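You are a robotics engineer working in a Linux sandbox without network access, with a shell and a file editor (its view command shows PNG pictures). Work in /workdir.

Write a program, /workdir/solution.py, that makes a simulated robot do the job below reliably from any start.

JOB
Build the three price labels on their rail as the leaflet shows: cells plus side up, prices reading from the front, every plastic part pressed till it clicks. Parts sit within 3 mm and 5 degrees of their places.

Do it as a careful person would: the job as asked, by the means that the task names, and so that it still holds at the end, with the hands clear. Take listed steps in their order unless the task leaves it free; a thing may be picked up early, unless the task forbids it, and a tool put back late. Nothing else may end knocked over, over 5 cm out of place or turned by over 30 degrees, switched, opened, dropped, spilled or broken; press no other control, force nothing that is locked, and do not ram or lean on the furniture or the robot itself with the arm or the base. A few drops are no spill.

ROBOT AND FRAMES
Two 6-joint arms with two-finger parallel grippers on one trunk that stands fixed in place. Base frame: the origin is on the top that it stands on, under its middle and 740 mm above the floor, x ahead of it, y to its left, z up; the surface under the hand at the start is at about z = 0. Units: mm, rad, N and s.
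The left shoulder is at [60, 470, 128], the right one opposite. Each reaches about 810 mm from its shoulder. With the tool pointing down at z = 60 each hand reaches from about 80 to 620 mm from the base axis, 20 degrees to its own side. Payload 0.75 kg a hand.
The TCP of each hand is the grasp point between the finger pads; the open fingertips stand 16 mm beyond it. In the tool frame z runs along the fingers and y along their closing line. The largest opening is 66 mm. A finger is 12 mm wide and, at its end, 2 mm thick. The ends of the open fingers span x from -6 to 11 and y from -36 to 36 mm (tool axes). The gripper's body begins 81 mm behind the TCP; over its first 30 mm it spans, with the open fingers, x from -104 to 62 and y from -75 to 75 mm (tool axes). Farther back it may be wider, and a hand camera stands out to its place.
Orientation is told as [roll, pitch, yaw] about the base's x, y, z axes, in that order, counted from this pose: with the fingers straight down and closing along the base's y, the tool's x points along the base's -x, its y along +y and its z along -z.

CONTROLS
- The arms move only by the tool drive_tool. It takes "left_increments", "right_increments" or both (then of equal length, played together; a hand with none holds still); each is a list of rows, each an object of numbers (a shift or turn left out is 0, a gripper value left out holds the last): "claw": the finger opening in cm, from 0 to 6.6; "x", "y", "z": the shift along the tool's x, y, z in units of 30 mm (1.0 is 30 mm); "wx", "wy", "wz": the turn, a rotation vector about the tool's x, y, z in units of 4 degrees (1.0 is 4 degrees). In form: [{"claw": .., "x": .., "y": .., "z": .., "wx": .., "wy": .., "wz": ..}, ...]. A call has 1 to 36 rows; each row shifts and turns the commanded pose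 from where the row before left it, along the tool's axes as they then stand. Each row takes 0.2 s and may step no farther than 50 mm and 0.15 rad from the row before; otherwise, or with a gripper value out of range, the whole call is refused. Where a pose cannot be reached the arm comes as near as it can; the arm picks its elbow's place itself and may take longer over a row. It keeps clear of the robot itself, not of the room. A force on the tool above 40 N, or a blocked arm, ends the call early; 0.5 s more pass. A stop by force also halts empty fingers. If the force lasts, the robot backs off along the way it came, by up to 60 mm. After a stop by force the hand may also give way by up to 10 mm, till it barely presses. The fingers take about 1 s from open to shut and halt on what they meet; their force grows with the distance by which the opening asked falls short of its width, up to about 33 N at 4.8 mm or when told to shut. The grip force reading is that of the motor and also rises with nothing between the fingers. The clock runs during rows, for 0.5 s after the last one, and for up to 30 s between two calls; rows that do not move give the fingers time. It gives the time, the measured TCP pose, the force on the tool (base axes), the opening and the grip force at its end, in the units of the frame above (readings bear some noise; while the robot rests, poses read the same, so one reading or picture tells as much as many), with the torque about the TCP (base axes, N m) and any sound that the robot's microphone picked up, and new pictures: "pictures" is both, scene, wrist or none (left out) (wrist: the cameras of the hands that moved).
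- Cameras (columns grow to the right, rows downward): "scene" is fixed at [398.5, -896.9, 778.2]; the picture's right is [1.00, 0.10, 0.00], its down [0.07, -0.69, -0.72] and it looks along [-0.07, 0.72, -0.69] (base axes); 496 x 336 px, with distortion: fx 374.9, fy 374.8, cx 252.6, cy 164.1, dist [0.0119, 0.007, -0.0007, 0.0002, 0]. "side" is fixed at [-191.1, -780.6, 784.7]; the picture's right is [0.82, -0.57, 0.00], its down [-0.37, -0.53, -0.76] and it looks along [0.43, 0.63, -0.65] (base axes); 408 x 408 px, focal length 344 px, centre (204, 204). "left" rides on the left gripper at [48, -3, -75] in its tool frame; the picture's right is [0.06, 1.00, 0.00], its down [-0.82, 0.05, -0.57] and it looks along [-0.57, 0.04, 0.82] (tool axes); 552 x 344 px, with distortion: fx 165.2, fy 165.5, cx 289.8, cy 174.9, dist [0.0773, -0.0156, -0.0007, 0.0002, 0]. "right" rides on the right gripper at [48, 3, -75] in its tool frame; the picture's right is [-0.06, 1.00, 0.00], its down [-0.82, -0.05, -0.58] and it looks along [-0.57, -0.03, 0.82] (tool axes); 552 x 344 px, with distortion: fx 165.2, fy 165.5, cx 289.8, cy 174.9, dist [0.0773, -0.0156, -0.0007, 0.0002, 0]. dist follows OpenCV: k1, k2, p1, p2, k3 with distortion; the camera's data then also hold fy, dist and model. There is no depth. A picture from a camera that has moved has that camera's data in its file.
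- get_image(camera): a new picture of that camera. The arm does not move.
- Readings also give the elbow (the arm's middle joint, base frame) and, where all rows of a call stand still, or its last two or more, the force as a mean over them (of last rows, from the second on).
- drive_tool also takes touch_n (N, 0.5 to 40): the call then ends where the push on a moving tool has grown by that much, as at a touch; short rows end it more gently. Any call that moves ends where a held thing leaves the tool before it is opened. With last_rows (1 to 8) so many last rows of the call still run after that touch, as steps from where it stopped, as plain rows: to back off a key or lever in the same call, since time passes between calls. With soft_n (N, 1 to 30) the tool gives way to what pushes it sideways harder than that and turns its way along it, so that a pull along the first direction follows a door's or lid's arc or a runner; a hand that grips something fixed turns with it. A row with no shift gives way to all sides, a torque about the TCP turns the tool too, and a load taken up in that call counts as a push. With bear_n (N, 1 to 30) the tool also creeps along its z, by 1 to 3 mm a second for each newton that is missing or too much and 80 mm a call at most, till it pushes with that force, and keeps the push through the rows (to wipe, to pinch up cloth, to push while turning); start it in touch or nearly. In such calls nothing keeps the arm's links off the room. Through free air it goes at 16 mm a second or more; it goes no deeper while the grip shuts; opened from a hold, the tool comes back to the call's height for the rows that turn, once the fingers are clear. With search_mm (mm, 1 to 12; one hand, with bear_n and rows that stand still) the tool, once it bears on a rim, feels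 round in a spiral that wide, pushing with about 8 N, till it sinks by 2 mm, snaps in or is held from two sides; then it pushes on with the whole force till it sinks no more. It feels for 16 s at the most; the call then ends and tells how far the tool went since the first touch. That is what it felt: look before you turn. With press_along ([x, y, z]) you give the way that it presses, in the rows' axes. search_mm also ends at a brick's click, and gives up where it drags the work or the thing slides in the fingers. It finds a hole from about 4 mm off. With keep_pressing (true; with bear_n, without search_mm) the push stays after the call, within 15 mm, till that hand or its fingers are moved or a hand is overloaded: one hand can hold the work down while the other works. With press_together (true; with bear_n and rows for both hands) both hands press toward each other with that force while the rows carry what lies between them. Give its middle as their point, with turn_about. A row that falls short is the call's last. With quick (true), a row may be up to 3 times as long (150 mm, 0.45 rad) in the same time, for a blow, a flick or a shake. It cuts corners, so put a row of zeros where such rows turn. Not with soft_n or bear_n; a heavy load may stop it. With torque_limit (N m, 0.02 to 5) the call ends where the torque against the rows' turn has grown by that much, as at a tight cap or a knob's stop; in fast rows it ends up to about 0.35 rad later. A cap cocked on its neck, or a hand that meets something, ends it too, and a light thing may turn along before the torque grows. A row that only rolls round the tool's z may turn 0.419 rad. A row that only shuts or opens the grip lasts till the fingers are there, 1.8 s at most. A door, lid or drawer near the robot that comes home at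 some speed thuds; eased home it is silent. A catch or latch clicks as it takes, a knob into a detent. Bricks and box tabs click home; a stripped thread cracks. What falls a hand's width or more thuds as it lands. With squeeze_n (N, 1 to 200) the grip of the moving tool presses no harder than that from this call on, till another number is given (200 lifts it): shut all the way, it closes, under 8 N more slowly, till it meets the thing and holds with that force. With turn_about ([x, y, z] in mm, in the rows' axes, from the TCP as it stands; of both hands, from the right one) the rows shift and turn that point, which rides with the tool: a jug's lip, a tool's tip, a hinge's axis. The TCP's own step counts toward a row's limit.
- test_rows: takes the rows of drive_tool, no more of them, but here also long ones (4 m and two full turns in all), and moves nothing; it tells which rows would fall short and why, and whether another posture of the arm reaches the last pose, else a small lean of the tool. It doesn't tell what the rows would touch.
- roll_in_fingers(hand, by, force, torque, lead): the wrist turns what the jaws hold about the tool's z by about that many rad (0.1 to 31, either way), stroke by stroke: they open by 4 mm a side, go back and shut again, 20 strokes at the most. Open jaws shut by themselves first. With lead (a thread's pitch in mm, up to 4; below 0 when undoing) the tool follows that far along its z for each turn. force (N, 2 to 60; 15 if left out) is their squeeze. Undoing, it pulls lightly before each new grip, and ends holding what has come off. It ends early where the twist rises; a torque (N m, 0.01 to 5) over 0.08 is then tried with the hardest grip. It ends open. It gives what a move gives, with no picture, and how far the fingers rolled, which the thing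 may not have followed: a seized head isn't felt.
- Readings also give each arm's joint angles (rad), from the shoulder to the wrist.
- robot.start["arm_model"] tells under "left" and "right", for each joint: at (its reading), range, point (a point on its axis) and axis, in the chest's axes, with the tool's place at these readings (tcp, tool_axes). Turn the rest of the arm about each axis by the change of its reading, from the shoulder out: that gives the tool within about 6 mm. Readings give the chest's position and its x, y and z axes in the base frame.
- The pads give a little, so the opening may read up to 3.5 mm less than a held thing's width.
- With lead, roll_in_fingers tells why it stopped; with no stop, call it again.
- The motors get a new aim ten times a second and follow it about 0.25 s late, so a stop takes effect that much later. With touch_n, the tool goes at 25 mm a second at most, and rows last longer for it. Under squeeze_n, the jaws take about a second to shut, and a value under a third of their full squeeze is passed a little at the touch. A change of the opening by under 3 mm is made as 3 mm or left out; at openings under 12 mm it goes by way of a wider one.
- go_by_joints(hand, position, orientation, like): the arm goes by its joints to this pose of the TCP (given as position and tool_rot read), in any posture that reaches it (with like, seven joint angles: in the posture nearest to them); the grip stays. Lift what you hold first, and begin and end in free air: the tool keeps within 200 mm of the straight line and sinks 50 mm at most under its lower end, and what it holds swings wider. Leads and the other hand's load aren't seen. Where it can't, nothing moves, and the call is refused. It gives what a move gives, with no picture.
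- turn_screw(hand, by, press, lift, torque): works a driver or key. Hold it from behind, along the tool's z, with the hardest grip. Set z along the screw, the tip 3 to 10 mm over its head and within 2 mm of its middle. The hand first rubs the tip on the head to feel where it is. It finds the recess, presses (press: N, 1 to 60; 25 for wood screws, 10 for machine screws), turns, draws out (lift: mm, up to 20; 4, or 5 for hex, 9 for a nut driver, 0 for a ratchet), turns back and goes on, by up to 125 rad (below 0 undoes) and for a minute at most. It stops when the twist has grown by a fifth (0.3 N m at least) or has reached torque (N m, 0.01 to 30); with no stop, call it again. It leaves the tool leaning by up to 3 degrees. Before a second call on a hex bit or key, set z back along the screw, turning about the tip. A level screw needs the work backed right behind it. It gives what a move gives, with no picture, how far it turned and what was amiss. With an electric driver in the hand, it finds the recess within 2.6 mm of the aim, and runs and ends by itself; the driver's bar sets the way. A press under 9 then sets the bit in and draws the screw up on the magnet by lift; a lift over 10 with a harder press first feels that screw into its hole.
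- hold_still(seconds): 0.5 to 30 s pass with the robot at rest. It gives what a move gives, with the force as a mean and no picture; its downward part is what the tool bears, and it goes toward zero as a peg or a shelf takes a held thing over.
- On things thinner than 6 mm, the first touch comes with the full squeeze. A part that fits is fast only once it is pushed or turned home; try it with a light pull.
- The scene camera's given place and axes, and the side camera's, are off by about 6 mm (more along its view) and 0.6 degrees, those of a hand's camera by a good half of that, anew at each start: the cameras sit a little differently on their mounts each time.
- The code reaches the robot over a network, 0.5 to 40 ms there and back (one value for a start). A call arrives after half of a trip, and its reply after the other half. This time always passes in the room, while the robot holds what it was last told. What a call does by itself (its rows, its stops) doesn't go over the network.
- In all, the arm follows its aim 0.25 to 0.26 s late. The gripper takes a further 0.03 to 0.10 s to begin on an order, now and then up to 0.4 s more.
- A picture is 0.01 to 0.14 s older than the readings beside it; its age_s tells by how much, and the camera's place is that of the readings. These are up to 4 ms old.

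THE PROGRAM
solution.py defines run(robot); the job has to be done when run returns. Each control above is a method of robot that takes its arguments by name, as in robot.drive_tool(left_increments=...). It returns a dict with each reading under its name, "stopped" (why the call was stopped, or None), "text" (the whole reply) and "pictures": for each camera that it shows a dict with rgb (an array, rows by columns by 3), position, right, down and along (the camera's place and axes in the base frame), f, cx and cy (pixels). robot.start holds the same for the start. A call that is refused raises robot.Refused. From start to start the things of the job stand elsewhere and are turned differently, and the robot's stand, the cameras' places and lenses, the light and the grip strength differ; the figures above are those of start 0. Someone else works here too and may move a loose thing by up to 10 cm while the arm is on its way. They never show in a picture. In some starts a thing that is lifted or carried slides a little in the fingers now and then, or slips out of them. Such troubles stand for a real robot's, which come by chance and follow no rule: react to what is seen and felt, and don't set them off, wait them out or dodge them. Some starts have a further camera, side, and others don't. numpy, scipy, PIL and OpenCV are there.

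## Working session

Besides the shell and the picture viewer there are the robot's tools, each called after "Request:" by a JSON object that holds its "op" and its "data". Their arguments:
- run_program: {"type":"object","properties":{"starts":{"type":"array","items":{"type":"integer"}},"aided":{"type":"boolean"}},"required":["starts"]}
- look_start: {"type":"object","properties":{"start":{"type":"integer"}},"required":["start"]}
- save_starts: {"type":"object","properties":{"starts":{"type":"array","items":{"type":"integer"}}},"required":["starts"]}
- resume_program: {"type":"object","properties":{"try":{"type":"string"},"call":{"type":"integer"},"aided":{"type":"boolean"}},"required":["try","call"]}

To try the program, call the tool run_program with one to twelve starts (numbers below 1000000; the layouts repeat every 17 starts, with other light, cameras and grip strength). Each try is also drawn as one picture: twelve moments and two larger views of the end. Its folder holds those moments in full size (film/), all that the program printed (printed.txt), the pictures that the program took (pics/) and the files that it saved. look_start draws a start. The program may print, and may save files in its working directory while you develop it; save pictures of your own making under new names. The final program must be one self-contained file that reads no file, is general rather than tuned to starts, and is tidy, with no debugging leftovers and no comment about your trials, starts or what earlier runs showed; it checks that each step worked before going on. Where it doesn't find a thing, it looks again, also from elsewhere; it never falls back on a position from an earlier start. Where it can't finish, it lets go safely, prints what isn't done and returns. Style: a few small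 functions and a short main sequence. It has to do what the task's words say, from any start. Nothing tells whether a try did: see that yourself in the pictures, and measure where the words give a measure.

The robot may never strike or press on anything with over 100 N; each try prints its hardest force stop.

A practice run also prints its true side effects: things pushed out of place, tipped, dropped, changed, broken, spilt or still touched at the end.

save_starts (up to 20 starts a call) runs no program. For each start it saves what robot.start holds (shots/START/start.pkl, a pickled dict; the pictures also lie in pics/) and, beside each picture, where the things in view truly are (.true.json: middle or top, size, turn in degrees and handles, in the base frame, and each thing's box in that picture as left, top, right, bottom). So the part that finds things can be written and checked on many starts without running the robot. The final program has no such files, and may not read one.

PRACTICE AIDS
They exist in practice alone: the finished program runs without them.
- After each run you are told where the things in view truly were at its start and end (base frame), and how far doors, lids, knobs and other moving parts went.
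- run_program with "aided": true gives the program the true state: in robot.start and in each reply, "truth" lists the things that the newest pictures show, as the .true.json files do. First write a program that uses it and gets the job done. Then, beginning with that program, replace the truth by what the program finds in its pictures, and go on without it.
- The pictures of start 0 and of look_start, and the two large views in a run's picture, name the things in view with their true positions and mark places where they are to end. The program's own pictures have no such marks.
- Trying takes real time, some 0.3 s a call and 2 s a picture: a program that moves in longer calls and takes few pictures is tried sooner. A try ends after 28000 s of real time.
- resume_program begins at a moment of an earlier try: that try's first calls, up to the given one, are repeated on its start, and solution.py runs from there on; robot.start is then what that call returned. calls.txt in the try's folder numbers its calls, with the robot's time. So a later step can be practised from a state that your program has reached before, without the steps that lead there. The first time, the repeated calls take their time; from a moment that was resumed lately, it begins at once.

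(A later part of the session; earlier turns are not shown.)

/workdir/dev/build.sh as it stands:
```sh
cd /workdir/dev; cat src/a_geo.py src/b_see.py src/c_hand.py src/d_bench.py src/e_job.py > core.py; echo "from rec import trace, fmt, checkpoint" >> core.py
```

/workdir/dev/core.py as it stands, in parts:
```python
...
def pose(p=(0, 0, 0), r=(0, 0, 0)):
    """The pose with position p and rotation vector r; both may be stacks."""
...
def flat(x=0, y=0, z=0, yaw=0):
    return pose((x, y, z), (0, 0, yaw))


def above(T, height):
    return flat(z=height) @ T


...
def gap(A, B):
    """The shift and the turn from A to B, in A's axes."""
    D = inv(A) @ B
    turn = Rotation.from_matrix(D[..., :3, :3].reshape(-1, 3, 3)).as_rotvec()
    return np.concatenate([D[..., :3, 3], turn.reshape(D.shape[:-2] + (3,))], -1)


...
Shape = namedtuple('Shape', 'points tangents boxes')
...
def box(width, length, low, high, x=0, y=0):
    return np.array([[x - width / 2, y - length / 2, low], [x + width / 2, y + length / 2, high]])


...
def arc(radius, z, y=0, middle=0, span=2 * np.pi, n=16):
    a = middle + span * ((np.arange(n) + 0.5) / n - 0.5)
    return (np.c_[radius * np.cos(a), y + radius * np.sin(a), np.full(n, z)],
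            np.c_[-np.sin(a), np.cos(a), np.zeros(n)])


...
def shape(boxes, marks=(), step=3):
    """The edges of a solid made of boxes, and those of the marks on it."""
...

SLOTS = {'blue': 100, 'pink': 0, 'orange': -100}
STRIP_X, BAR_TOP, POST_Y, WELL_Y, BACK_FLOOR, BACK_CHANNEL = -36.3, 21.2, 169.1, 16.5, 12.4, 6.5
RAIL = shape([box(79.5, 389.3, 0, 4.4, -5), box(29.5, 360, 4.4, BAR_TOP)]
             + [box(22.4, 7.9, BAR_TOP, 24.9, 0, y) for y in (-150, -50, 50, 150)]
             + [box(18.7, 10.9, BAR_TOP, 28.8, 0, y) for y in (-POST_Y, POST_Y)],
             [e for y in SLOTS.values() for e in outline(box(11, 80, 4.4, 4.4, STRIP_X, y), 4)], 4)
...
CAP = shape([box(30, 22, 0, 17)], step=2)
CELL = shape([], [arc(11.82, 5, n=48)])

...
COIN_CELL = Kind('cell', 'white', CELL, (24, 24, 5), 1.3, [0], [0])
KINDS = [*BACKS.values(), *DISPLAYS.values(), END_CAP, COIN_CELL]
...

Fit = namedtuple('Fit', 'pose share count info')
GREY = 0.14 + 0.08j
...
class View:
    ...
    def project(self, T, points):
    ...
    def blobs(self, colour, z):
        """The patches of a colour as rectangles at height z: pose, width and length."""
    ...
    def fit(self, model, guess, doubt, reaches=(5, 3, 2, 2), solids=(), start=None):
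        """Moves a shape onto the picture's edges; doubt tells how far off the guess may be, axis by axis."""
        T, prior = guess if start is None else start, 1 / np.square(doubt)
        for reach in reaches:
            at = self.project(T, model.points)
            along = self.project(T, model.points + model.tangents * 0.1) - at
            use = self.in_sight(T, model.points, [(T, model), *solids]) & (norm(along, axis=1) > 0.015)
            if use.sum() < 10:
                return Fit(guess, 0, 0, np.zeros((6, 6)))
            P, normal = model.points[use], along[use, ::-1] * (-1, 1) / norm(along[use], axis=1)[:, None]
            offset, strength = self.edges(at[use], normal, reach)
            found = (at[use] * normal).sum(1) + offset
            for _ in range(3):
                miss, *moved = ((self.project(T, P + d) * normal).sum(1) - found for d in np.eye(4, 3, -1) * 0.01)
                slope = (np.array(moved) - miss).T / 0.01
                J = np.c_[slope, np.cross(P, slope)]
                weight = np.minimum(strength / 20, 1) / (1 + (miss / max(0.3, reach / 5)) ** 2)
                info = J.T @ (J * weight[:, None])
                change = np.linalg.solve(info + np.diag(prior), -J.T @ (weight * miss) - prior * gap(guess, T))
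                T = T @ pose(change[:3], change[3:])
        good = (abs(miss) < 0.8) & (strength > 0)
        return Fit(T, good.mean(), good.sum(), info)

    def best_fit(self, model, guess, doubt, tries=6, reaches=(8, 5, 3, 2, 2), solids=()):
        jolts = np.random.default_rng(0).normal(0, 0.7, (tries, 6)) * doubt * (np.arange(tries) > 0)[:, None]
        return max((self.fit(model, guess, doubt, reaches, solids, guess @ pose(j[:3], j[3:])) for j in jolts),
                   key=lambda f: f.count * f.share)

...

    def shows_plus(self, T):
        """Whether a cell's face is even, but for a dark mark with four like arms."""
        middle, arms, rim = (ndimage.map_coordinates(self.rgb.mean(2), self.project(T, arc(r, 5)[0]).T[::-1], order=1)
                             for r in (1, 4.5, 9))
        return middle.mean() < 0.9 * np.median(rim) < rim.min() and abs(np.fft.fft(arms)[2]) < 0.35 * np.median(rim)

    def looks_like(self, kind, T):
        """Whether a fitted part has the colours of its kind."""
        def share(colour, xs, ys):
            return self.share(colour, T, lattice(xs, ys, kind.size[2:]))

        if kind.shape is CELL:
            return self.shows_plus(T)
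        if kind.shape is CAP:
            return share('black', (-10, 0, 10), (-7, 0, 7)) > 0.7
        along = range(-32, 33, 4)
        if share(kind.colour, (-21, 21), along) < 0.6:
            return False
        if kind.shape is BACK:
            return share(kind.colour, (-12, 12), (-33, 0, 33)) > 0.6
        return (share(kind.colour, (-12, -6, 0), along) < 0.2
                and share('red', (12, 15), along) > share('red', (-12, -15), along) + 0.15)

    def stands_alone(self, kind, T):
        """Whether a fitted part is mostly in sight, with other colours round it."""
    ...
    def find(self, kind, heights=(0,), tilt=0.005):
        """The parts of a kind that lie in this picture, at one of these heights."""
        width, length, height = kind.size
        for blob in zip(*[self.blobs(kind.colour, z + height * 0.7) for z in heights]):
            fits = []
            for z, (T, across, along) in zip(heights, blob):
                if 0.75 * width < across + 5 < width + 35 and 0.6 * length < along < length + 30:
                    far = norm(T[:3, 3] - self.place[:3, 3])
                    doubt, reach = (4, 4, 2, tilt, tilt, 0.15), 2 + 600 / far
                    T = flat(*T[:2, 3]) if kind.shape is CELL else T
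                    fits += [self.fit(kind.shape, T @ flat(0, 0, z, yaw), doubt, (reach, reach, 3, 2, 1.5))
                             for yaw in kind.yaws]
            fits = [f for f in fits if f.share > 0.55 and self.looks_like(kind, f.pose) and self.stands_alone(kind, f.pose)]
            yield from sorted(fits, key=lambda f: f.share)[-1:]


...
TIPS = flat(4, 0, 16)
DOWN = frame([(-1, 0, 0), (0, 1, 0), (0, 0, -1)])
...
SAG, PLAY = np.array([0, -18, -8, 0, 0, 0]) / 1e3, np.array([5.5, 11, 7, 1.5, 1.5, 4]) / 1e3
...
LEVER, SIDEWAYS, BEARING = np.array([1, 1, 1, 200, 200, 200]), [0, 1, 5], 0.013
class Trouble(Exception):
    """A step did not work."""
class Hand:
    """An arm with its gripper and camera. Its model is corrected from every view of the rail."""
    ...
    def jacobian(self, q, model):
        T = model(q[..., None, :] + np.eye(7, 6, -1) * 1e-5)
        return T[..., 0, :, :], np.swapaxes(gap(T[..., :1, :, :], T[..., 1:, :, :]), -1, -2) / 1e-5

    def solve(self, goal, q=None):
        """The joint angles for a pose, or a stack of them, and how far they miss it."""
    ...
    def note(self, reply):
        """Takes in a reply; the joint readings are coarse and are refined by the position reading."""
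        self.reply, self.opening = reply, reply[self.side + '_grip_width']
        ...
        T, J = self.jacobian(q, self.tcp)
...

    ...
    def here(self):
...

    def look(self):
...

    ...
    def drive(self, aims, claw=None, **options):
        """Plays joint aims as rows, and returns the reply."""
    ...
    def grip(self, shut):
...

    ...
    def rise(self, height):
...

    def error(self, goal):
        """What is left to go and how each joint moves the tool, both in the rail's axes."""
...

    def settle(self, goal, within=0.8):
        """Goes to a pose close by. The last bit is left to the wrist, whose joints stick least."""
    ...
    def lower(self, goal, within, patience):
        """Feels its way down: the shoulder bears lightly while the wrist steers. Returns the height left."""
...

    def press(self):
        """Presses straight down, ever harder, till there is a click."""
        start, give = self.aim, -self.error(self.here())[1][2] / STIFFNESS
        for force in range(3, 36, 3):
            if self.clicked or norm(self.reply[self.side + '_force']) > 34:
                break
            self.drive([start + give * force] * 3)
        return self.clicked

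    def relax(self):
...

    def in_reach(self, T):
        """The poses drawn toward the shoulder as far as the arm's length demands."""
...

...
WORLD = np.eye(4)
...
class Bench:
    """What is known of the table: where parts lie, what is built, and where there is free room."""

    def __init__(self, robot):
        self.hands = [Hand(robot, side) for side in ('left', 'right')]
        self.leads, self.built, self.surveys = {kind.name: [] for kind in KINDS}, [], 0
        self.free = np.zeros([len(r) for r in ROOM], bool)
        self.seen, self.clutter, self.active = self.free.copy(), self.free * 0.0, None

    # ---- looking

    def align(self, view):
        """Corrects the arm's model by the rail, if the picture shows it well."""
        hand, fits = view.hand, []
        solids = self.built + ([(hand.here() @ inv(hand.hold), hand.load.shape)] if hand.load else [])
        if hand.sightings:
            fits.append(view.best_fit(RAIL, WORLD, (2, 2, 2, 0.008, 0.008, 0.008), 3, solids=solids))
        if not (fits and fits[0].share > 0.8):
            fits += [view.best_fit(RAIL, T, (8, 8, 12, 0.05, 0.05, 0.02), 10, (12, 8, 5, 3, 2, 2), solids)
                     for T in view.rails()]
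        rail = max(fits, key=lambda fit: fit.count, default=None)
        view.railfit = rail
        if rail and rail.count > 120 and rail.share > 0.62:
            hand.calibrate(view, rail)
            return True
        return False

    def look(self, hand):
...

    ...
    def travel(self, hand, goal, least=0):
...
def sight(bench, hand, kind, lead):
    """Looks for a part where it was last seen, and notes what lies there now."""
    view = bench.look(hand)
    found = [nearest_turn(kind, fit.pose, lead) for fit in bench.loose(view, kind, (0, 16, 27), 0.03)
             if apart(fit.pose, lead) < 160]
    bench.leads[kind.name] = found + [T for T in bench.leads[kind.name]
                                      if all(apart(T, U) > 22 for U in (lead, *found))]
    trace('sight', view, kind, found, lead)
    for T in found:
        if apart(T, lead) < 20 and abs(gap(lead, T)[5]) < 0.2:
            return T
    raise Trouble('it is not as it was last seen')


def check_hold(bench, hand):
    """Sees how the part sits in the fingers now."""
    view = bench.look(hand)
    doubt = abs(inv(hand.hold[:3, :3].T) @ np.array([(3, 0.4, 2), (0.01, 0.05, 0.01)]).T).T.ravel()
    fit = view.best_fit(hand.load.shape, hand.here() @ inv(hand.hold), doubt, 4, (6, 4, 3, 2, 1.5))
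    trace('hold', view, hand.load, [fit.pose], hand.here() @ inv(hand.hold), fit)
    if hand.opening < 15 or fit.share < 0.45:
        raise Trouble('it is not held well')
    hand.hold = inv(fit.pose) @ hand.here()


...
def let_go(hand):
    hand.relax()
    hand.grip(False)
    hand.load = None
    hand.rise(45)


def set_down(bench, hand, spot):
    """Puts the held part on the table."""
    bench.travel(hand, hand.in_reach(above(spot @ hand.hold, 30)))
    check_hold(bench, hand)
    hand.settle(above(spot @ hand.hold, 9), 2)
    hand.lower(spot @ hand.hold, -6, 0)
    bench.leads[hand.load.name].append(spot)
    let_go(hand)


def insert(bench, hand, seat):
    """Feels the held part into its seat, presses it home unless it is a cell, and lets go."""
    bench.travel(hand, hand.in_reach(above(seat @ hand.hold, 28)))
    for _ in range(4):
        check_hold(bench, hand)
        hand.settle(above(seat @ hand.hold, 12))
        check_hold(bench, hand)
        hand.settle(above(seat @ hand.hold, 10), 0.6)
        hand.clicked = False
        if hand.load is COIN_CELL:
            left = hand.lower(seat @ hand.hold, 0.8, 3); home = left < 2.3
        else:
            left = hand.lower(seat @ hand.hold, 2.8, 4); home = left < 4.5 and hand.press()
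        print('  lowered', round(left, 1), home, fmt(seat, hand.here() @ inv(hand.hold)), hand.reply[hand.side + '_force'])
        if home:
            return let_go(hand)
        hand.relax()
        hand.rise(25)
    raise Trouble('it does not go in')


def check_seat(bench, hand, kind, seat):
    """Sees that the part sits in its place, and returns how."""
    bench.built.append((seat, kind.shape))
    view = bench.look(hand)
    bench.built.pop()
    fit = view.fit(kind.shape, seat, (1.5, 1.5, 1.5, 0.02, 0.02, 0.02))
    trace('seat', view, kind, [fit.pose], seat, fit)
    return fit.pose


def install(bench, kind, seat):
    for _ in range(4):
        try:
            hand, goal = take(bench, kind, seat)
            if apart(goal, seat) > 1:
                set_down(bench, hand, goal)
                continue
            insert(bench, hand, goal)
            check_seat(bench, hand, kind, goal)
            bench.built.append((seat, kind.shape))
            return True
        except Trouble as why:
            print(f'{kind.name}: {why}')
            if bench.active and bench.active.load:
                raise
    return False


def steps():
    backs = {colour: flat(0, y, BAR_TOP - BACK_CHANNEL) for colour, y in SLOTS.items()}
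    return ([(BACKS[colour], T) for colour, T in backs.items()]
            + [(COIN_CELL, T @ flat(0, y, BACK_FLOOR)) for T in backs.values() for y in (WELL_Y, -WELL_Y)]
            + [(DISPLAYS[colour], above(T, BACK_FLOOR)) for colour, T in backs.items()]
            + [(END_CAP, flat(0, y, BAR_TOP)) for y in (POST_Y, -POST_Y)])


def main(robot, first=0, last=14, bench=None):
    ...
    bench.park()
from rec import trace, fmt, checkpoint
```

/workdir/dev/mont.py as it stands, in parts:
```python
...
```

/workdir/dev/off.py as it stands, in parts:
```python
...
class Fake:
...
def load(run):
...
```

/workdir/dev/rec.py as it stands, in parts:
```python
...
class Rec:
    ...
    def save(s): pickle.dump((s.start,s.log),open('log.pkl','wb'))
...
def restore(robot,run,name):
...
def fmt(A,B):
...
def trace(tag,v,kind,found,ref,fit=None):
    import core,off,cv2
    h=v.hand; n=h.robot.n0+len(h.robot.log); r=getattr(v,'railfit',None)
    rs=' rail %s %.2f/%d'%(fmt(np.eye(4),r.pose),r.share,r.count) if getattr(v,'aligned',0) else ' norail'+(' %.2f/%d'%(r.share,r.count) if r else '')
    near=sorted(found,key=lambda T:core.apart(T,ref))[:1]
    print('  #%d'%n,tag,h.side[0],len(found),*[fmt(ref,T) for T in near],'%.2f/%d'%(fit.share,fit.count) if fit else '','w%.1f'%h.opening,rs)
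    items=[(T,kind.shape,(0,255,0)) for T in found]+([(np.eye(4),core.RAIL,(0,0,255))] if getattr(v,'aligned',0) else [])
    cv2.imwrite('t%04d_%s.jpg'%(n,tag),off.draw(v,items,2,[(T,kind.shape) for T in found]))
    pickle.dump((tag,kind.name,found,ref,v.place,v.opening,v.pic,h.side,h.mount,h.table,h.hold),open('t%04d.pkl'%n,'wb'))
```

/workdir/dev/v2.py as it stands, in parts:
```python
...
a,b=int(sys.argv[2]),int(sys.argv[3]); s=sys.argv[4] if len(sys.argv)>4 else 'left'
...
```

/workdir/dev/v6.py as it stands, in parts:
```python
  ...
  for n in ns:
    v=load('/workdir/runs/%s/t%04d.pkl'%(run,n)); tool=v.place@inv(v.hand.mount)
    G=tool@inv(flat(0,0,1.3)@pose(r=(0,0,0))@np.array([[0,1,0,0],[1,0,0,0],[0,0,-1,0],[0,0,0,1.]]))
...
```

View /workdir/v/a.png

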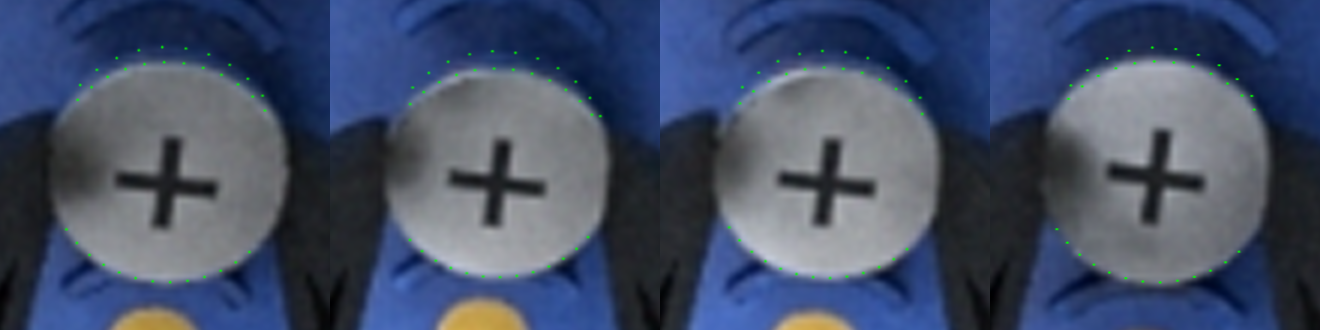

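```bash
cd /workdir; cat > dev/ed.py <<'E'
A,B,C,D,E=['/workdir/dev/src/%s.py'%n for n in 'a_geo b_see c_hand d_bench e_job'.split()]
def sub(f,a,b):
    s=open(f).read(); assert s.count(a)==1,(f,a,s.count(a)); open(f,'w').write(s.replace(a,b))
def between(f,a,b,new):
    s=open(f).read(); i=s.index(a); j=s.index(b,i+1) if b else len(s); open(f,'w').write(s[:i]+new+s[j:])
E
cd dev; python - <<'E'
from ed import *
sub(B,"'pose share count info'","'pose share count miss info'")
sub(B,"Fit(guess, 0, 0, np.zeros((6, 6)))","Fit(guess, 0, 0, 1, np.zeros((6, 6)))")
sub(B,"good.sum(), info)","good.sum(), np.median(abs(miss)), info)")
sub(B,"key=lambda f: f.share)[-1:]","key=lambda f: f.share - f.miss)[-1:]")
sub(C,'''    def press(self):''','''    def slide(self, goal):
        """Pushes sideways toward a pose, softly, by the wrist alone."""
        miss, J = self.error(goal)
        turn = np.r_[0, 0, 0, np.linalg.solve(J[SIDEWAYS, 3:], miss[SIDEWAYS])]
        self.drive(np.linspace(self.aim, self.aim + turn, 6)[1:])

    def press(self):''')
sub(E,"np.array([(3, 0.4, 2), (0.01, 0.05, 0.01)])","np.array([(3, 0.4, 0.3 if hand.load is COIN_CELL else 2), (0.01, 0.06, 0.01)])")
between(E,"def insert(","def check_seat(",'''def line_up(bench, hand, place):
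    """Brings the held part right over a place."""
    check_hold(bench, hand)
    hand.settle(above(place @ hand.hold, 11))
    check_hold(bench, hand)
    hand.settle(above(place @ hand.hold, 10), 0.6)


def lay_in(bench, hand, seat):
    """Puts a cell's low edge in its well and slides it to the wall, so that the high edge drops in."""
    entry = seat @ pose((0, -1.5 * hand.sign, 2), (-0.17 * hand.sign, 0, 0))
    line_up(bench, hand, entry)
    left = hand.lower(entry @ hand.hold, 0.5, 0)
    print('  lowered', round(left, 1), fmt(seat, hand.here() @ inv(hand.hold)), hand.reply[hand.side + '_force'])
    if left > 2:
        return False
    hand.relax()
    hand.slide(flat(y=5.5 * hand.sign) @ entry @ hand.hold)
    print('  slid', fmt(seat, hand.here() @ inv(hand.hold)), hand.reply[hand.side + '_force'])
    return True


def snap_on(bench, hand, seat):
    """Feels a plastic part onto its seat and presses it till it clicks."""
    line_up(bench, hand, seat)
    hand.clicked = False
    left = hand.lower(seat @ hand.hold, 2.8, 2)
    print('  lowered', round(left, 1), fmt(seat, hand.here() @ inv(hand.hold)), hand.reply[hand.side + '_force'])
    home = left < 4.5 and hand.press()
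    print('  pressed', home, fmt(seat, hand.here() @ inv(hand.hold)), hand.reply[hand.side + '_force'])
    return home


def insert(bench, hand, seat):
    """Puts the held part in its seat, trying a little to each side if it catches, and lets go."""
    bench.travel(hand, hand.in_reach(above(seat @ hand.hold, 28)))
    for x, y in (0, 0), (0, 0), (0, 1), (0, -1), (1, 0), (-1, 0):
        if (lay_in if hand.load is COIN_CELL else snap_on)(bench, hand, flat(x, y) @ seat):
            return let_go(hand)
        hand.relax()
        hand.rise(25)
    raise Trouble('it does not go in')


''')
sub(E,"T @ flat(0, y, BACK_FLOOR))","T @ flat(0, y, BACK_FLOOR + 0.5))")
sub(E,"fit = view.fit(kind.shape, seat, (1.5, 1.5, 1.5, 0.02, 0.02, 0.02))","fit = view.fit(kind.shape, seat, (1.5, 1.5, 0.3 if kind is COIN_CELL else 1.5, 0.02, 0.02, 0.02))")
sub(E,"            check_seat(bench, hand, kind, goal)\n","            check_seat(bench, hand, kind, goal); truth(hand, kind, seat)\n")
E
sed -i 's/import trace, fmt, checkpoint/import trace, fmt, checkpoint, truth/' build.sh; cat >> rec.py <<'E'
def truth(hand,kind,seat):
    t=[x for x in hand.reply.get('truth',[]) if kind.name.split()[-1] in x['name'] and 'holder' not in x['name']]
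    p=hand.reply[hand.side+'_position']
    if t: x=min(t,key=lambda x:np.hypot(x['centre'][0]-p[0],x['centre'][1]-p[1])); print('  TRUTH',x['centre'],x['yaw'],x['tilt'],x['foot_top_z'])
E
sh build.sh; cd ..; cat > solution.py <<'E'
import sys
sys.path.insert(0,'/workdir/dev')
from core import *
from rec import *
def run(robot):
    R=Rec(robot); bench,_=restore(R,'021_start0','s3')
    try: main(R,3,14,bench)
    finally: R.save()
E
```

```text
(no output)
```

Request:
{"op": "resume_program", "data": {"try": "021_start0", "call": 308, "aided": true}}

```text
start 0: the program crashed; ended at 508 s after 111 calls; force stops 0; side effects: none; picture: runs/025_start0/film.png
truly, at the start (base frame, mm): coin cell middle [250.0, 18.0, 19.0], turned -94.0 degrees; coin cell middle [247.0, -38.0, 19.0], turned -69.0 degrees; coin cell middle [243.0, -94.0, 19.0], turned -69.0 degrees; coin cell middle [240.0, -150.0, 19.0], turned -44.0 degrees; coin cell middle [236.0, -206.0, 19.0], turned -44.0 degrees; coin cell middle [233.0, -262.0, 19.0], turned -19.0 degrees; blue label back middle [129.0, 102.0, 9.0], turned -127.0 degrees; blue price display middle [547.0, -460.0, 6.0], turned -169.0 degrees; pink label back middle [452.0, 68.0, 9.0], turned 15.0 degrees; pink price display middle [462.0, -181.0, 6.0], turned -144.0 degrees; orange label back middle [259.0, 148.0, 9.0], turned 112.0 degrees; orange price display middle [293.0, -373.0, 6.0], turned 179.0 degrees; black end cap middle [433.0, 222.0, 9.0], turned 145.0 degrees; black end cap middle [438.0, -302.0, 9.0], turned -175.0 degrees; cell holder middle [241.0, -122.0, 8.0], turned -94.0 degrees; price rail leaflet middle [630.0, -122.0, 133.0], turned -90.0 degrees
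truly, at the end (base frame, mm): coin cell middle [250.0, 18.0, 19.0], turned -94.0 degrees; coin cell middle [329.0, 7.0, 31.0], turned -70.0 degrees; coin cell middle [243.0, -94.0, 19.0], turned -69.0 degrees; coin cell middle [240.0, -150.0, 19.0], turned -44.0 degrees; coin cell middle [236.0, -206.0, 19.0], turned -44.0 degrees; coin cell middle [233.0, -262.0, 19.0], turned -19.0 degrees; blue label back middle [330.0, -10.0, 24.0], turned 90.0 degrees; blue price display middle [547.0, -460.0, 6.0], turned -169.0 degrees; pink label back middle [330.0, -110.0, 24.0], turned -90.0 degrees; pink price display middle [462.0, -181.0, 6.0], turned -144.0 degrees; orange label back middle [330.0, -210.0, 24.0], turned 90.0 degrees; orange price display middle [293.0, -373.0, 6.0], turned 179.0 degrees; black end cap middle [433.0, 222.0, 9.0], turned 145.0 degrees; black end cap middle [438.0, -302.0, 9.0], turned -175.0 degrees; cell holder middle [241.0, -122.0, 8.0], turned -94.0 degrees; purple spout cap middle [285.0, 435.0, 7.0], turned -90.0 degrees
.00/30 w23.0  rail [ 0.13 -0.29 -0.31  0.   -0.13  0.02] 0.96/305
  #356 hold l 1 [-0.   -0.01  0.    0.49  0.01  0.  ] 1.00/30 w23.0  rail [-0.4   0.5  -0.14 -0.02 -0.01 -0.11] 0.89/264
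  lowered 0.3 [-1.21 -0.08  2.25 -8.9   0.48  0.11] [-4.5, 6.2, 0.6]
  slid [ 0.01  0.81  3.04 -8.37 -0.16 -0.39] [1.0, -3.2, -3.6]
  #378 seat l 1 [-0.14  0.46 -0.01  0.21  0.19  0.  ] 1.00/48 w65.9  rail [ 0.4  -0.28 -0.17  0.07 -0.09  0.08] 0.97/412
  TRUTH [329.0, 7.0, 31.0] -70.0 4 [28.0, 35.0]
CHECKPOINT s4 378
STEP 4 cell
  plan cell right [0. 0.] seat 0.1
  #387 sight r 0  w65.9  norail 0.77/117
cell: it is not as it was last seen
  plan cell right [0. 0.] seat 0.1
  #393 sight r 3 [ -0.3    1.92 -15.7    0.     0.     0.  ]  w65.9  rail [ 0.89 -0.09  0.12 -0.    0.01  0.15] 0.82/250
  #395 sight r 1 [  7.22 108.11  15.47   0.     0.     0.  ]  w65.9  rail [ 0.03 -0.33 -0.06  0.01  0.05 -0.07] 0.86/217
cell: it is not as it was last seen
  plan cell right [0. 0.] seat 0.1
  #401 sight r 0  w65.9  rail [ 0.18  0.38  0.17 -0.05 -0.02  0.08] 0.83/124
cell: it is not as it was last seen
  plan cell right [0. 0.] seat 0.1
  #407 sight r 3 [ 3.39 48.    9.93  0.    0.    0.  ]  w65.9  rail [ 0.09  0.37  0.05 -0.07 -0.04  0.05] 0.85/307
cell: it is not as it was last seen
CHECKPOINT s5 407
STEP 5 cell
  plan cell right [0. 0.] seat 0.1
  #413 sight r 1 [ 1.04 14.   -8.94  0.    0.    0.  ]  w65.9  rail [-0.02 -0.32 -0.26  0.    0.05 -0.06] 0.82/146
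  #415 sight r 1 [-0.21 -3.62  9.53  0.    0.    0.  ]  w65.9  norail 0.88/107
  #419 hold r 1 [-0.02 -0.45 -0.    0.23 -0.01  0.  ] 0.47/9 w0.0  rail [0.06 0.05 0.21 0.08 0.03 0.07] 0.79/130
cell: it is not held well
Traceback (most recent call last):
  File "solution.py", line 7, in run
    try: main(R,3,14,bench)
         ~~~~^^^^^^^^^^^^^^
  File "/workdir/dev/core.py", line 920, in main
    install(bench, kind, seat)
    ~~~~~~~^^^^^^^^^^^^^^^^^^^
  File "/workdir/dev/core.py", line 888, in install
    hand, goal = take(bench, kind, seat)
                 ~~~~^^^^^^^^^^^^^^^^^^^
  File "/workdir/dev/core.py", line 810, in take
    check_hold(bench, hand)
    ~~~~~~~~~~^^^^^^^^^^^^^
  File "/workdir/dev/core.py", line 788, in check_hold
    raise Trouble('it is not held well')
core.Trouble: it is not held well
```

```bash
cd /workdir; head -20 runs/025_start0/printed.txt | cut -c1-150; python dev/v2.py 025_start0 356 377 left 308 | cut -c1-100 | tail -9; cat > dev/tm.py <<'E'
"""montage of trace pictures: tm.py run n n n ..."""
import sys,glob,cv2,numpy as np
run=glob.glob('/workdir/runs/%03d_*'%int(sys.argv[1]))[0] if '_' not in sys.argv[1] else '/workdir/runs/'+sys.argv[1]
ims=[]
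for n in sys.argv[2:]:
    im=cv2.imread(glob.glob(run+'/t%04d_*.jpg'%int(n))[0])[:560,200:960]; cv2.putText(im,n,(5,25),0,.8,(0,255,255),2); ims.append(im)
if len(ims)>2 and len(ims)%2: ims.append(ims[0]*0)
cv2.imwrite('/workdir/v/a.png',np.vstack([np.hstack(ims[i:i+2]) for i in range(0,len(ims),2)]))
E
python dev/tm.py 25 378 387 393 415
```

```text
STEP 3 cell
  plan cell left [3.14 0.  ] seat 0.1
  #317 sight l 3 [ 0.28 -4.23  0.2   0.03  0.01  0.  ]  w65.9  rail [-0.21 -0.33  0.23  0.07  0.27 -0.03] 0.90/452
  #319 sight l 2 [ -3.64 -55.68  -0.3    0.     0.     0.  ]  w65.9  rail [ 0.02 -0.27 -0.04 -0.03  0.23 -0.15] 0.87/412
cell: it is not as it was last seen
  plan cell left [3.14 0.  ] seat 0.1
  #325 sight l 4 [ 0.15 -0.47  0.27  0.    0.    0.  ]  w65.9  rail [ 0.19  0.46  0.86 -0.    0.05  0.06] 0.88/350
  #327 sight l 4 [ -3.56 -55.33  -0.04   0.     0.     0.  ]  w65.9  rail [-0.31 -0.7  -0.3  -0.02 -0.03 -0.14] 0.85/289
cell: it is not as it was last seen
  plan cell left [3.14 0.  ] seat 0.1
  #333 sight l 3 [0.19 0.55 0.13 0.   0.   0.  ]  w65.9  rail [-0.06 -0.12  0.16  0.04  0.22 -0.04] 0.91/455
  #335 sight l 2 [ -3.72 -55.57  -0.36   0.     0.     0.  ]  w65.9  rail [ 0.07 -0.28  0.09 -0.09  0.25 -0.04] 0.89/418
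cell: it is not as it was last seen
  plan cell left [3.14 0.  ] seat 0.1
  #341 sight l 4 [-0.05  2.88 10.97  0.    0.    0.  ]  w65.9  rail [0.05 0.3  0.61 0.03 0.04 0.09] 0.89/351
  #343 sight l 4 [ -0.02  -3.14 -10.21   0.     0.     0.  ]  w65.9  rail [-0.    0.02 -0.56 -0.05  0.13 -0.09] 0.84/309
  #349 hold l 1 [ 0.05 -0.52  0.03 -1.86  0.01 -0.  ] 0.93/28 w23.0  rail [-0.09 -0.68  0.44  0.09 -0.02 -0.04] 0.90/210
  #353 hold l 1 [-0.04  0.06  0.   -0.14 -0.02 -0.  ] 1.00/30 w23.0  rail [ 0.13 -0.29 -0.31  0.   -0.13  0.02] 0.96/305
  #356 hold l 1 [-0.   -0.01  0.    0.49  0.01  0.  ] 1.00/30 w23.0  rail [-0.4   0.5  -0.14 -0.02 -0.01 -0.11] 0.89/264
  lowered 0.3 [-1.21 -0.08  2.25 -8.9   0.48  0.11] [-4.5, 6.2, 0.6]
369 drive 2 cmd [-0.04  0.07  1.47] pos [329.2   7.2  54.5] F [-3.   4.3  0.9] 23.0  
370 drive 2 cmd [0.15 0.08 1.47] pos [329.8   6.6  53.5] F [-2.1  2.8  0.7] 23.0  
371 drive 2 cmd [ 0.44 -0.21  1.46] pos [330.2   6.1  53.5] F [-1.1  2.1  0.3] 23.0  
372 drive 2 cmd [ 0.49 -0.41  0.49] pos [328.3   8.1  50. ] F [-4.5  6.2  0.6] 23.0  
373 drive 4 cmd [-0.6  -0.96 -6.05] pos [328.8   7.   51.4] F [ 2.7 -3.7  0.4] 23.0  
374 drive 5 cmd [ 4.94  0.63 -0.02] pos [329.3   8.9  50.7] F [ 1.  -3.2 -3.6] 23.0  
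375 drive 4 cmd [-4.23  0.35 -0.85] pos [329.    9.6  52.2] F [-2.2  1.9 -0.1] 23.0  
376 drive 7 cmd [0. 0. 0.] pos [329.3   9.   52.2] F [ 1.  -1.5 -0.7] 65.9  
377 drive 8 cmd [ -5.82  -1.74 -46.37] pos [329.1   9.4  96.4] F [-0.4  0.5 -0.5] 65.9  
```

View /workdir/v/a.png

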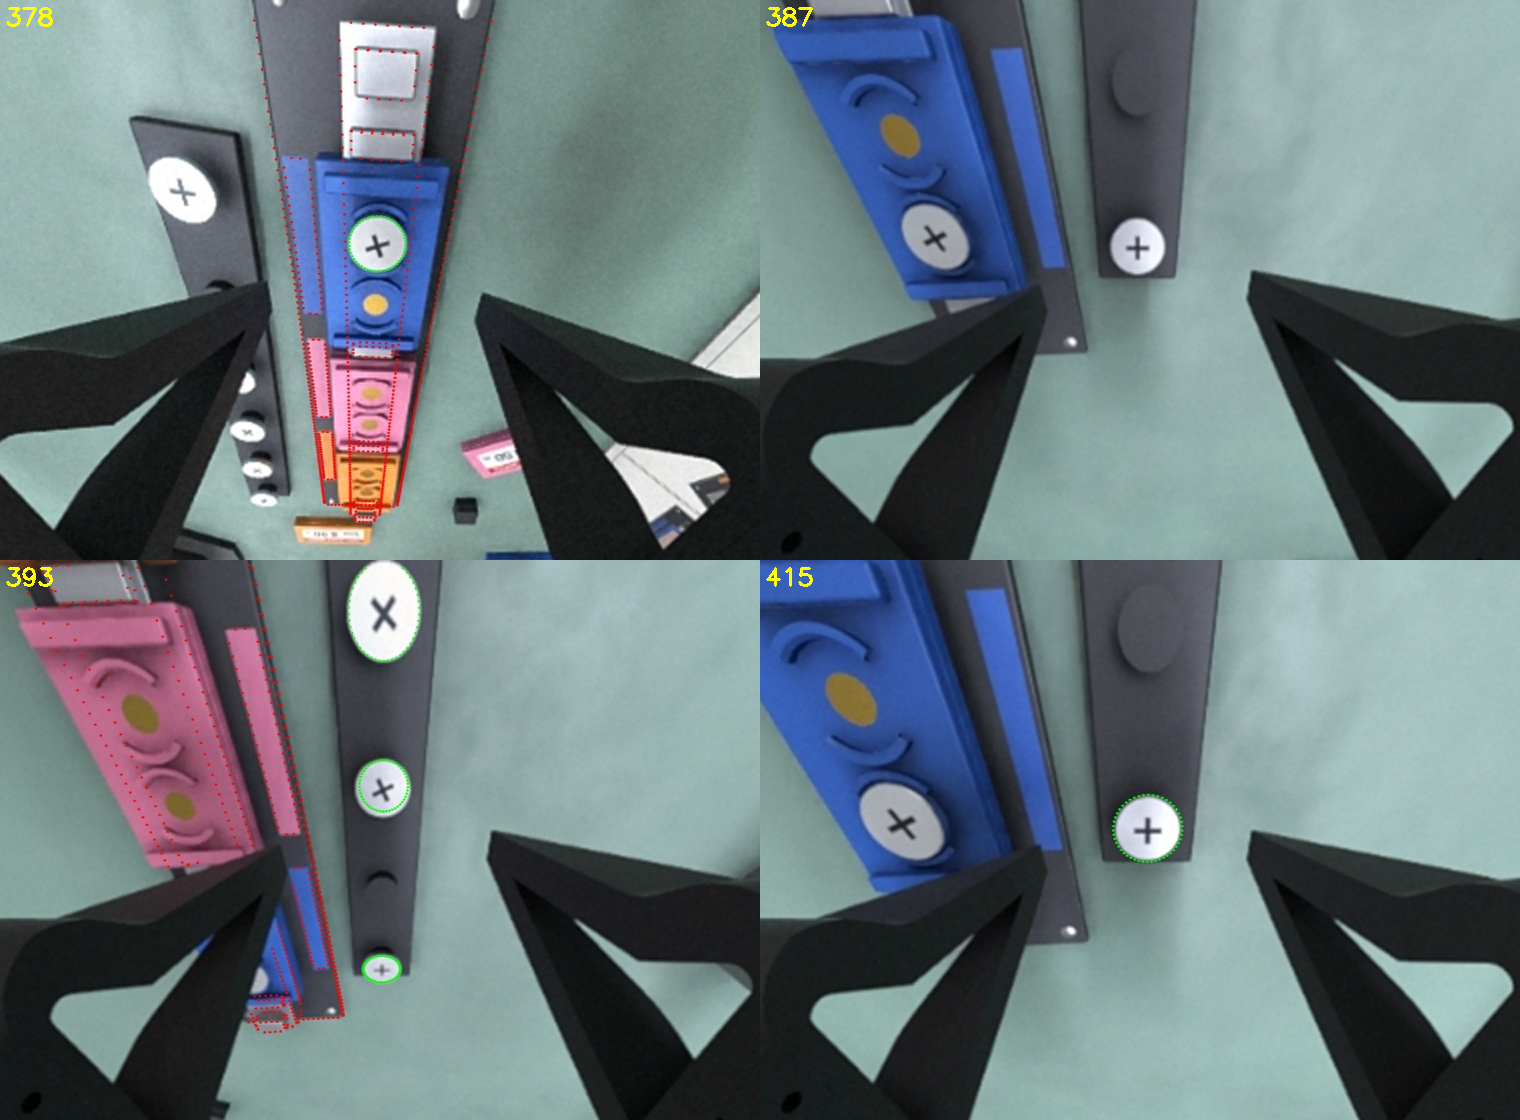

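```bash
cd /workdir; cat > dev/jl.py <<'E'
"""joint-level log: jl.py run a b side [offset]"""
import pickle,sys,numpy as np
sys.path.insert(0,'/workdir/dev')
from core import *
import off
def series(run,s,first=None):
    st,log=pickle.load(open(f'/workdir/runs/{run}/log.pkl','rb'))
    if 'arm_model' not in st or s not in st.get('pictures',{}): st=pickle.load(open(f'/workdir/runs/{first}/log.pkl','rb'))[0]
    h=Hand(off.Fake(st),s); h.errors[:]=0; cmd=None; out=[]
    for i,(n,kw,r) in enumerate(log,1):
        if n=='test_rows': continue
        h.note(r)
        if n=='go_by_joints' and kw['hand']==s:
            cmd=pose(kw['position'],Rotation.from_euler('xyz',kw['orientation']).as_rotvec())@inv(DOWN); aim=h.q
        elif cmd is not None and s+'_increments' in kw:
            for w in kw[s+'_increments']: cmd=cmd@pose([w[k]*30 for k in 'xyz'],[w['w'+k]*np.radians(4) for k in 'xyz'])
        else: continue
        aim=h.solve(cmd@TIPS,h.q.copy())[0]
        for _ in range(3):
            T,J=h.jacobian(aim,h.tcp); aim=aim+np.linalg.solve(J,gap(T,cmd))
        out.append((i,len(kw.get(s+'_increments',[])),aim,h.q.copy(),np.array(r[s+'_position']),np.array(r[s+'_force']),np.array(r[s+'_joint angles'])))
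    return out
if __name__=='__main__':
    run,a,b,s=sys.argv[1],int(sys.argv[2]),int(sys.argv[3]),sys.argv[4]; o=int(sys.argv[5]) if len(sys.argv)>5 else 0
    S=[x for x in series(run,s,'021_start0') if a<=x[0]+o<=b]; q0=S[0][3]
    np.set_printoptions(precision=1,suppress=True,linewidth=200,floatmode='fixed',sign=' ')
    for i,n,aim,q,p,f,_ in S: print(i+o,n,'aim',((aim-q0)*1e3)[[0,1,2,4]],'q',((q-q0)*1e3)[[0,1,2,4]],p,f)
E
python dev/jl.py 025_start0 356 376 left 308; python dev/jl.py 020_start0 483 499 left
```

```text
356 1 aim [ -1.5 -26.9  -7.1  -0.1] q [ 0.0  0.0  0.0  0.0] [ 328.2    5.6   60.7] [ 1.8 -1.7 -0.9]
357 2 aim [ -0.0 -26.5  -7.6   4.5] q [ 0.2 -0.4  0.0  5.2] [ 328.6    7.1   60.7] [ 0.1 -1.2 -0.8]
358 2 aim [  0.2 -26.9  -7.6   2.0] q [ 0.1 -0.8  0.2  5.5] [ 328.6    7.2   60.8] [ 1.6 -3.1 -0.5]
359 4 aim [ -3.8 -34.3  10.2 -17.4] q [ -2.5 -10.1  24.2 -24.8] [ 328.7    7.1   59.1] [ 1.7 -3.4 -0.6]
360 2 aim [ -3.8 -27.4  10.2 -19.0] q [ -2.5 -10.1  24.4 -20.6] [ 327.9    7.6   59.0] [ 0.5 -0.3 -0.3]
361 2 aim [ -3.8 -26.5  10.2 -22.3] q [ -2.6 -10.0  24.1 -20.9] [ 328.6    7.9   59.0] [-1.3  1.3  0.8]
362 2 aim [ -3.8 -25.6  10.2 -25.2] q [ -2.5  -9.6  23.4 -20.1] [ 328.6    7.9   59.0] [-0.6  2.0  0.2]
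363 2 aim [ -3.8 -24.6  10.2 -28.2] q [ -2.6  -9.6  23.0 -20.3] [ 328.7    7.8   59.1] [-2.5  3.9 -0.2]
364 2 aim [ -3.8 -23.7  10.2 -30.8] q [ -2.5  -9.5  22.7 -32.6] [ 330.1    5.7   59.4] [ 0.8 -2.0  0.9]
365 2 aim [ -3.8 -22.8  10.2 -27.1] q [ -2.7  -9.4  22.8 -27.6] [ 329.6    6.6   59.2] [-2.3  3.0 -0.9]
366 2 aim [ -3.8 -20.0  10.2 -26.3] q [ -2.8  -9.1  22.4 -26.1] [ 329.5    6.8   59.1] [-2.3  5.2  0.0]
367 2 aim [ -3.8 -17.2  10.2 -26.2] q [ -2.8  -6.3  22.5 -25.9] [ 329.4    7.0   57.6] [-2.9  4.8  0.4]
368 2 aim [ -3.8 -14.4  10.2 -26.7] q [ -3.1  -2.5  22.6 -24.3] [ 329.2    7.6   55.5] [-3.4  6.0 -0.4]
369 2 aim [ -3.8 -11.6  10.2 -28.8] q [ -2.7   0.0  21.5 -25.6] [ 329.2    7.2   54.5] [-3.0  4.3  0.9]
370 2 aim [ -3.8  -8.8  10.2 -30.3] q [ -3.0   2.3  21.2 -30.0] [ 329.8    6.6   53.5] [-2.1  2.8  0.7]
371 2 aim [ -3.8  -6.0  10.2 -29.7] q [ -3.0   2.4  21.1 -33.1] [ 330.2    6.1   53.5] [-1.1  2.1  0.3]
372 2 aim [ -3.8  -5.0  10.2 -27.1] q [ -2.9   8.9  20.6 -21.3] [ 328.3    8.1   50.0] [-4.5  6.2  0.6]
373 4 aim [ -3.1 -16.4   9.8 -19.1] q [ -2.6   9.1  15.7 -20.5] [ 328.8    7.0   51.4] [ 2.7 -3.7  0.4]
374 5 aim [ -3.1 -16.4   9.8  -0.4] q [  0.1   9.0  16.9 -16.1] [ 329.3    8.9   50.7] [ 1.0 -3.2 -3.6]
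375 4 aim [ -0.1 -16.3   6.1 -13.9] q [-0.3  8.3 12.7 -6.1] [ 329.0    9.6   52.2] [-2.2  1.9 -0.1]
376 7 aim [ -0.1 -16.3   6.1 -13.9] q [-0.1  8.2 13.0 -9.9] [ 329.3    9.0   52.2] [ 1.0 -1.5 -0.7]
483 1 aim [  0.1 -22.9  -9.8   3.6] q [ 0.0  0.0  0.0  0.0] [ 329.5    4.6   55.9] [ 4.0 -5.9  0.2]
484 4 aim [  0.8 -20.9  -7.3  -0.3] q [ 1.6  1.4 -3.8  9.6] [ 328.6    5.3   56.3] [-3.1  5.8 -0.5]
485 4 aim [  1.5 -20.9  -4.4  -1.9] q [ 1.6  1.5  1.7  4.9] [ 328.0    5.5   54.6] [-1.8  3.7 -1.5]
486 2 aim [  1.5 -20.7  -4.6  -4.1] q [ 1.5  1.6  2.5 -6.2] [ 329.1    3.8   54.3] [ 2.5 -4.4 -0.2]
487 2 aim [  1.4 -20.7  -3.8  -2.1] q [ 1.5  1.8  6.3 -7.5] [ 328.7    4.4   53.1] [ 3.1 -6.6 -0.3]
488 4 aim [  1.5 -20.5  -4.2  -2.9] q [ 1.1  1.6  3.2 -2.5] [ 328.8    4.7   54.1] [ 0.5 -0.8 -0.2]
489 2 aim [  1.5 -14.7  -4.2  -3.9] q [ 1.8  1.7  3.0 -5.7] [ 328.8    3.9   54.1] [ 0.0 -0.1  0.2]
490 2 aim [  1.5 -11.9  -4.2  -3.0] q [ 1.7  1.9  3.2 -5.7] [ 328.8    4.0   53.9] [ 0.5 -2.7  2.0]
491 2 aim [ 1.5 -9.1 -4.2 -2.4] q [ 1.8  1.8  7.3  0.4] [ 328.3    6.3   52.8] [-4.5  6.0 -0.2]
492 2 aim [ 1.5 -6.3 -4.2 -7.4] q [ 1.9  2.1  7.3 -4.8] [ 328.4    5.2   52.6] [-2.4  3.7  1.0]
493 2 aim [ 1.5 -3.5 -4.2 -9.9] q [ 1.9  6.0  6.4 -7.6] [ 328.7    4.8   50.8] [-2.5  4.3  0.5]
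494 2 aim [  1.5  -0.7  -4.2 -11.3] q [ 2.0  7.2  6.7 -9.4] [ 328.7    4.6   50.0] [-2.2  4.2  0.6]
495 2 aim [  1.5   2.1  -4.2 -12.3] q [  1.5   9.4   6.2 -11.0] [ 329.1    4.5   49.0] [-2.5  4.5  0.4]
496 2 aim [  1.5   4.2  -4.2 -12.7] q [  1.5   9.9   5.8 -12.5] [ 329.3    4.2   48.8] [-0.5  0.2  1.8]
497 2 aim [  1.5   4.8  -4.2 -12.1] q [  1.6  10.0   6.2 -12.3] [ 329.2    4.3   48.7] [-0.3  1.2  1.8]
498 2 aim [  1.5   4.8  -4.2 -11.9] q [ 1.8 14.4  3.1 -6.1] [ 329.0    5.1   47.2] [-4.0  6.8  1.5]
499 4 aim [ 1.8 -7.8 -3.8 -7.4] q [ 1.4 15.1  1.7 -1.8] [ 328.6    5.5   47.3] [-2.1  3.9  0.0]
```

```bash
cd /workdir/dev
cat > v7.py <<'E'
from tv import *
import glob,off
for n in (319,387,393,401,407,413,415):
    v=load('/workdir/runs/025_start0/t%04d.pkl'%n); kind=COIN_CELL
    for blob in list(zip(*[v.blobs('white',z+3.5) for z in (0,16,27)])):
      if not 15<blob[1][1]<40 or blob[1][2]>40 or norm(blob[1][0][:2,3]-v.ref[:2,3])>30: continue
      for z,(T,a,b) in zip((0,16,27),blob):
        far=norm(T[:3,3]-v.place[:3,3]); r=2+600/far
        f=v.fit(CELL,flat(*T[:2,3],z),(4,4,2,.005,.005,.15),(r,r,3,2,1.5))
        m,arms,rim=(ndimage.map_coordinates(v.rgb.mean(2),v.project(f.pose,arc(r,5,n=48)[0]).T[::-1],order=1) for r in (1,4.5,9))
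        F=abs(np.fft.fft(arms))/48/np.median(rim)
        print(n,z,np.round([a,b],1),f.pose[:3,3],round(f.share,2),round(f.miss,2),v.shows_plus(f.pose),v.stands_alone(kind,f.pose),np.round([m.mean()/np.median(rim),rim.min()/np.median(rim),F[2],F[4]],3))
E
python v7.py
```

```text
319 0 [25.4 26.4] [-79.38 120.94   1.03] 0.44 0.83 True True [0.38 0.91 0.01 0.11]
319 16 [22.4 23.2] [-79.96 128.44  15.97] 1.0 0.05 False True [0.31 0.9  0.   0.14]
319 27 [20.3 21. ] [-80.07 132.58  26.14] 1.0 0.25 True True [0.33 0.9  0.   0.09]
387 0 [25.3 25.7] [-78.45 130.98   0.31] 0.56 0.56 False True [0.49 0.88 0.01 0.03]
387 16 [22.9 23.2] [-78.44 127.45  16.73] 1.0 0.08 False True [0.36 0.89 0.   0.11]
387 27 [21.3 21.5] [-78.61 124.5   26.24] 1.0 0.18 False True [0.37 0.88 0.   0.09]
393 0 [25.3 25.8] [-87.2   18.75   0.38] 0.6 0.49 True True [0.56 0.91 0.02 0.04]
393 16 [23.  23.4] [-86.83  15.57  16.68] 1.0 0.07 False True [0.39 0.9  0.01 0.11]
393 27 [21.3 21.7] [-86.92  12.97  26.23] 1.0 0.21 False True [0.4  0.89 0.01 0.09]
401 0 [25.  25.1] [-80.39 131.33   0.16] 0.48 0.93 False True [0.53 0.86 0.01 0.04]
401 16 [22.7 22.8] [-79.68 127.29  16.79] 1.0 0.05 False True [0.38 0.87 0.   0.1 ]
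401 27 [21.1 21.2] [-79.84 124.25  26.6 ] 1.0 0.05 False True [0.4  0.87 0.   0.08]
407 0 [25.5 25.9] [-90.79 -37.39   0.24] 0.58 0.4 False True [0.54 0.89 0.02 0.04]
407 16 [23.2 23.5] [-90.35 -40.69  16.74] 1.0 0.06 False True [0.41 0.88 0.   0.11]
407 27 [21.5 21.9] [-90.37 -43.46  26.44] 1.0 0.07 False True [0.42 0.88 0.   0.09]
413 0 [25.4 26. ] [-79.84 132.17   0.2 ] 0.54 0.53 True True [0.52 0.92 0.01 0.03]
413 16 [23.2 23.7] [-79.74 127.14  16.87] 1.0 0.07 True True [0.42 0.91 0.   0.1 ]
413 27 [21.6 22.1] [-79.94 123.79  25.84] 1.0 0.35 False True [0.43 0.9  0.   0.08]
415 0 [26.3 26.6] [-80.45 131.92   0.05] 0.44 0.94 True True [0.52 0.95 0.01 0.02]
415 16 [23.2 23.5] [-79.93 127.19  17.05] 1.0 0.05 True True [0.34 0.91 0.01 0.12]
415 27 [21.1 21.4] [-79.96 123.52  26.49] 1.0 0.06 True True [0.36 0.9  0.   0.09]
```

```bash
cd /workdir/dev; python - <<'E'
from ed import *
sub(B,"'pose share count miss info'","'pose share count snug info'")
sub(B,"Fit(guess, 0, 0, 1, np","Fit(guess, 0, 0, 0, np")
sub(B,"np.median(abs(miss)), info)","np.mean(good / (1 + (miss / 0.3) ** 2)), info)")
sub(B,"key=lambda f: f.share - f.miss)","key=lambda f: f.snug)")
between(B,"    def shows_plus(","    def looks_like(",'''    def shows_plus(self, T):
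        """Whether a cell's face is even, but for a dark mark with four like arms."""
        grey = self.rgb.mean(2)
        middle, arms, rim = (ndimage.map_coordinates(grey, self.project(T, arc(r, 5, n=48)[0]).T[::-1], order=1)
                             for r in (1, 4.5, 8.5))
        two, four = abs(np.fft.fft(arms / np.median(rim) / 48)[[2, 4]])
        return middle.mean() < 0.88 * np.median(rim) < 1.1 * rim.min() and two < 0.022 + four / 4

''')
sub(A,"CELL = shape([], [arc(11.82, 5, n=48)])","CELL = Shape(*arc(11.82, 5, n=48), [box(16, 16, 0, 5)])")
sub(A,'''SLOTS = {''','''def joined(whole, part, offset):
    return Shape(np.vstack([whole.points, part.points + offset]), np.vstack([whole.tangents, part.tangents]),
                 whole.boxes + [b + offset for b in part.boxes])


SLOTS = {''')
sub(D,"self.leads, self.built, self.surveys = {kind.name: [] for kind in KINDS}, [], 0","self.leads, self.built, self.work, self.surveys = {kind.name: [] for kind in KINDS}, [], RAIL, 0")
sub(D,"solids = self.built + ([(hand.here() @ inv(hand.hold), hand.load.shape)] if hand.load else [])","solids = [(hand.here() @ inv(hand.hold), hand.load.shape)] if hand.load else []")
sub(D,"view.best_fit(RAIL, WORLD","view.best_fit(self.work, WORLD")
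sub(D,"view.best_fit(RAIL, T","view.best_fit(self.work, T")
sub(D,'''    # ---- looking
''','''    def add(self, kind, seat):
        self.built.append((seat, kind.shape))
        self.work = joined(self.work, kind.shape, seat[:3, 3])

    # ---- looking
''')
sub(E,"bench.built.append((seat, kind.shape))\n            return True","bench.add(kind, seat)\n            return True")
sub(E,'''    bench.built.append((seat, kind.shape))
    view = bench.look(hand)
    bench.built.pop()
''','''    view = bench.look(hand)
''')
sub(C,'''        """Pushes sideways toward a pose, softly, by the wrist alone."""''','''        """Pushes sideways toward a pose, softly, by the wrist, while the shoulder bears lightly."""''')
sub(C,'''        turn = np.r_[0, 0, 0, np.linalg.solve(J[SIDEWAYS, 3:], miss[SIDEWAYS])]
        self.drive(np.linspace(self.aim, self.aim + turn, 6)[1:])''','''        aim = self.aim + np.r_[0, 0, 0, np.linalg.solve(J[SIDEWAYS, 3:], miss[SIDEWAYS])]
        aim[1] = self.q[1] + self.sag[1] + PLAY[1] + BEARING / 3
        self.drive(np.linspace(self.aim, aim, 7)[1:])''')
sub(E,"    hand.relax()\n    hand.slide(flat(y=5.5 * hand.sign)","    hand.slide(flat(y=6.5 * hand.sign)")
sub(E,"    hand.relax()\n    hand.grip(False)","    hand.grip(False)")
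sub(E,"    return home\n","    hand.relax()\n    return home\n")
sub(E,"    bench.leads[hand.load.name].append(spot)\n","    bench.leads[hand.load.name].append(spot)\n    hand.relax()\n")
sub('rec.py',"[(np.eye(4),core.RAIL,(0,0,255))]","[(np.eye(4),getattr(v,'work',core.RAIL),(0,0,255))]")
sub(D,"        view.railfit = rail\n","        view.railfit = rail; view.work = self.work\n")
E
sh build.sh; cd ..; cat > solution.py <<'E'
import sys
sys.path.insert(0,'/workdir/dev')
from core import *
from rec import *
def run(robot):
    R=Rec(robot); bench,_=restore(R,'021_start0','s3')
    bench.built=[]; bench.work=RAIL
    for k,T in steps()[:3]: bench.add(k,T)
    try: main(R,3,14,bench)
    finally: R.save()
E
```

```text
(no output)
```

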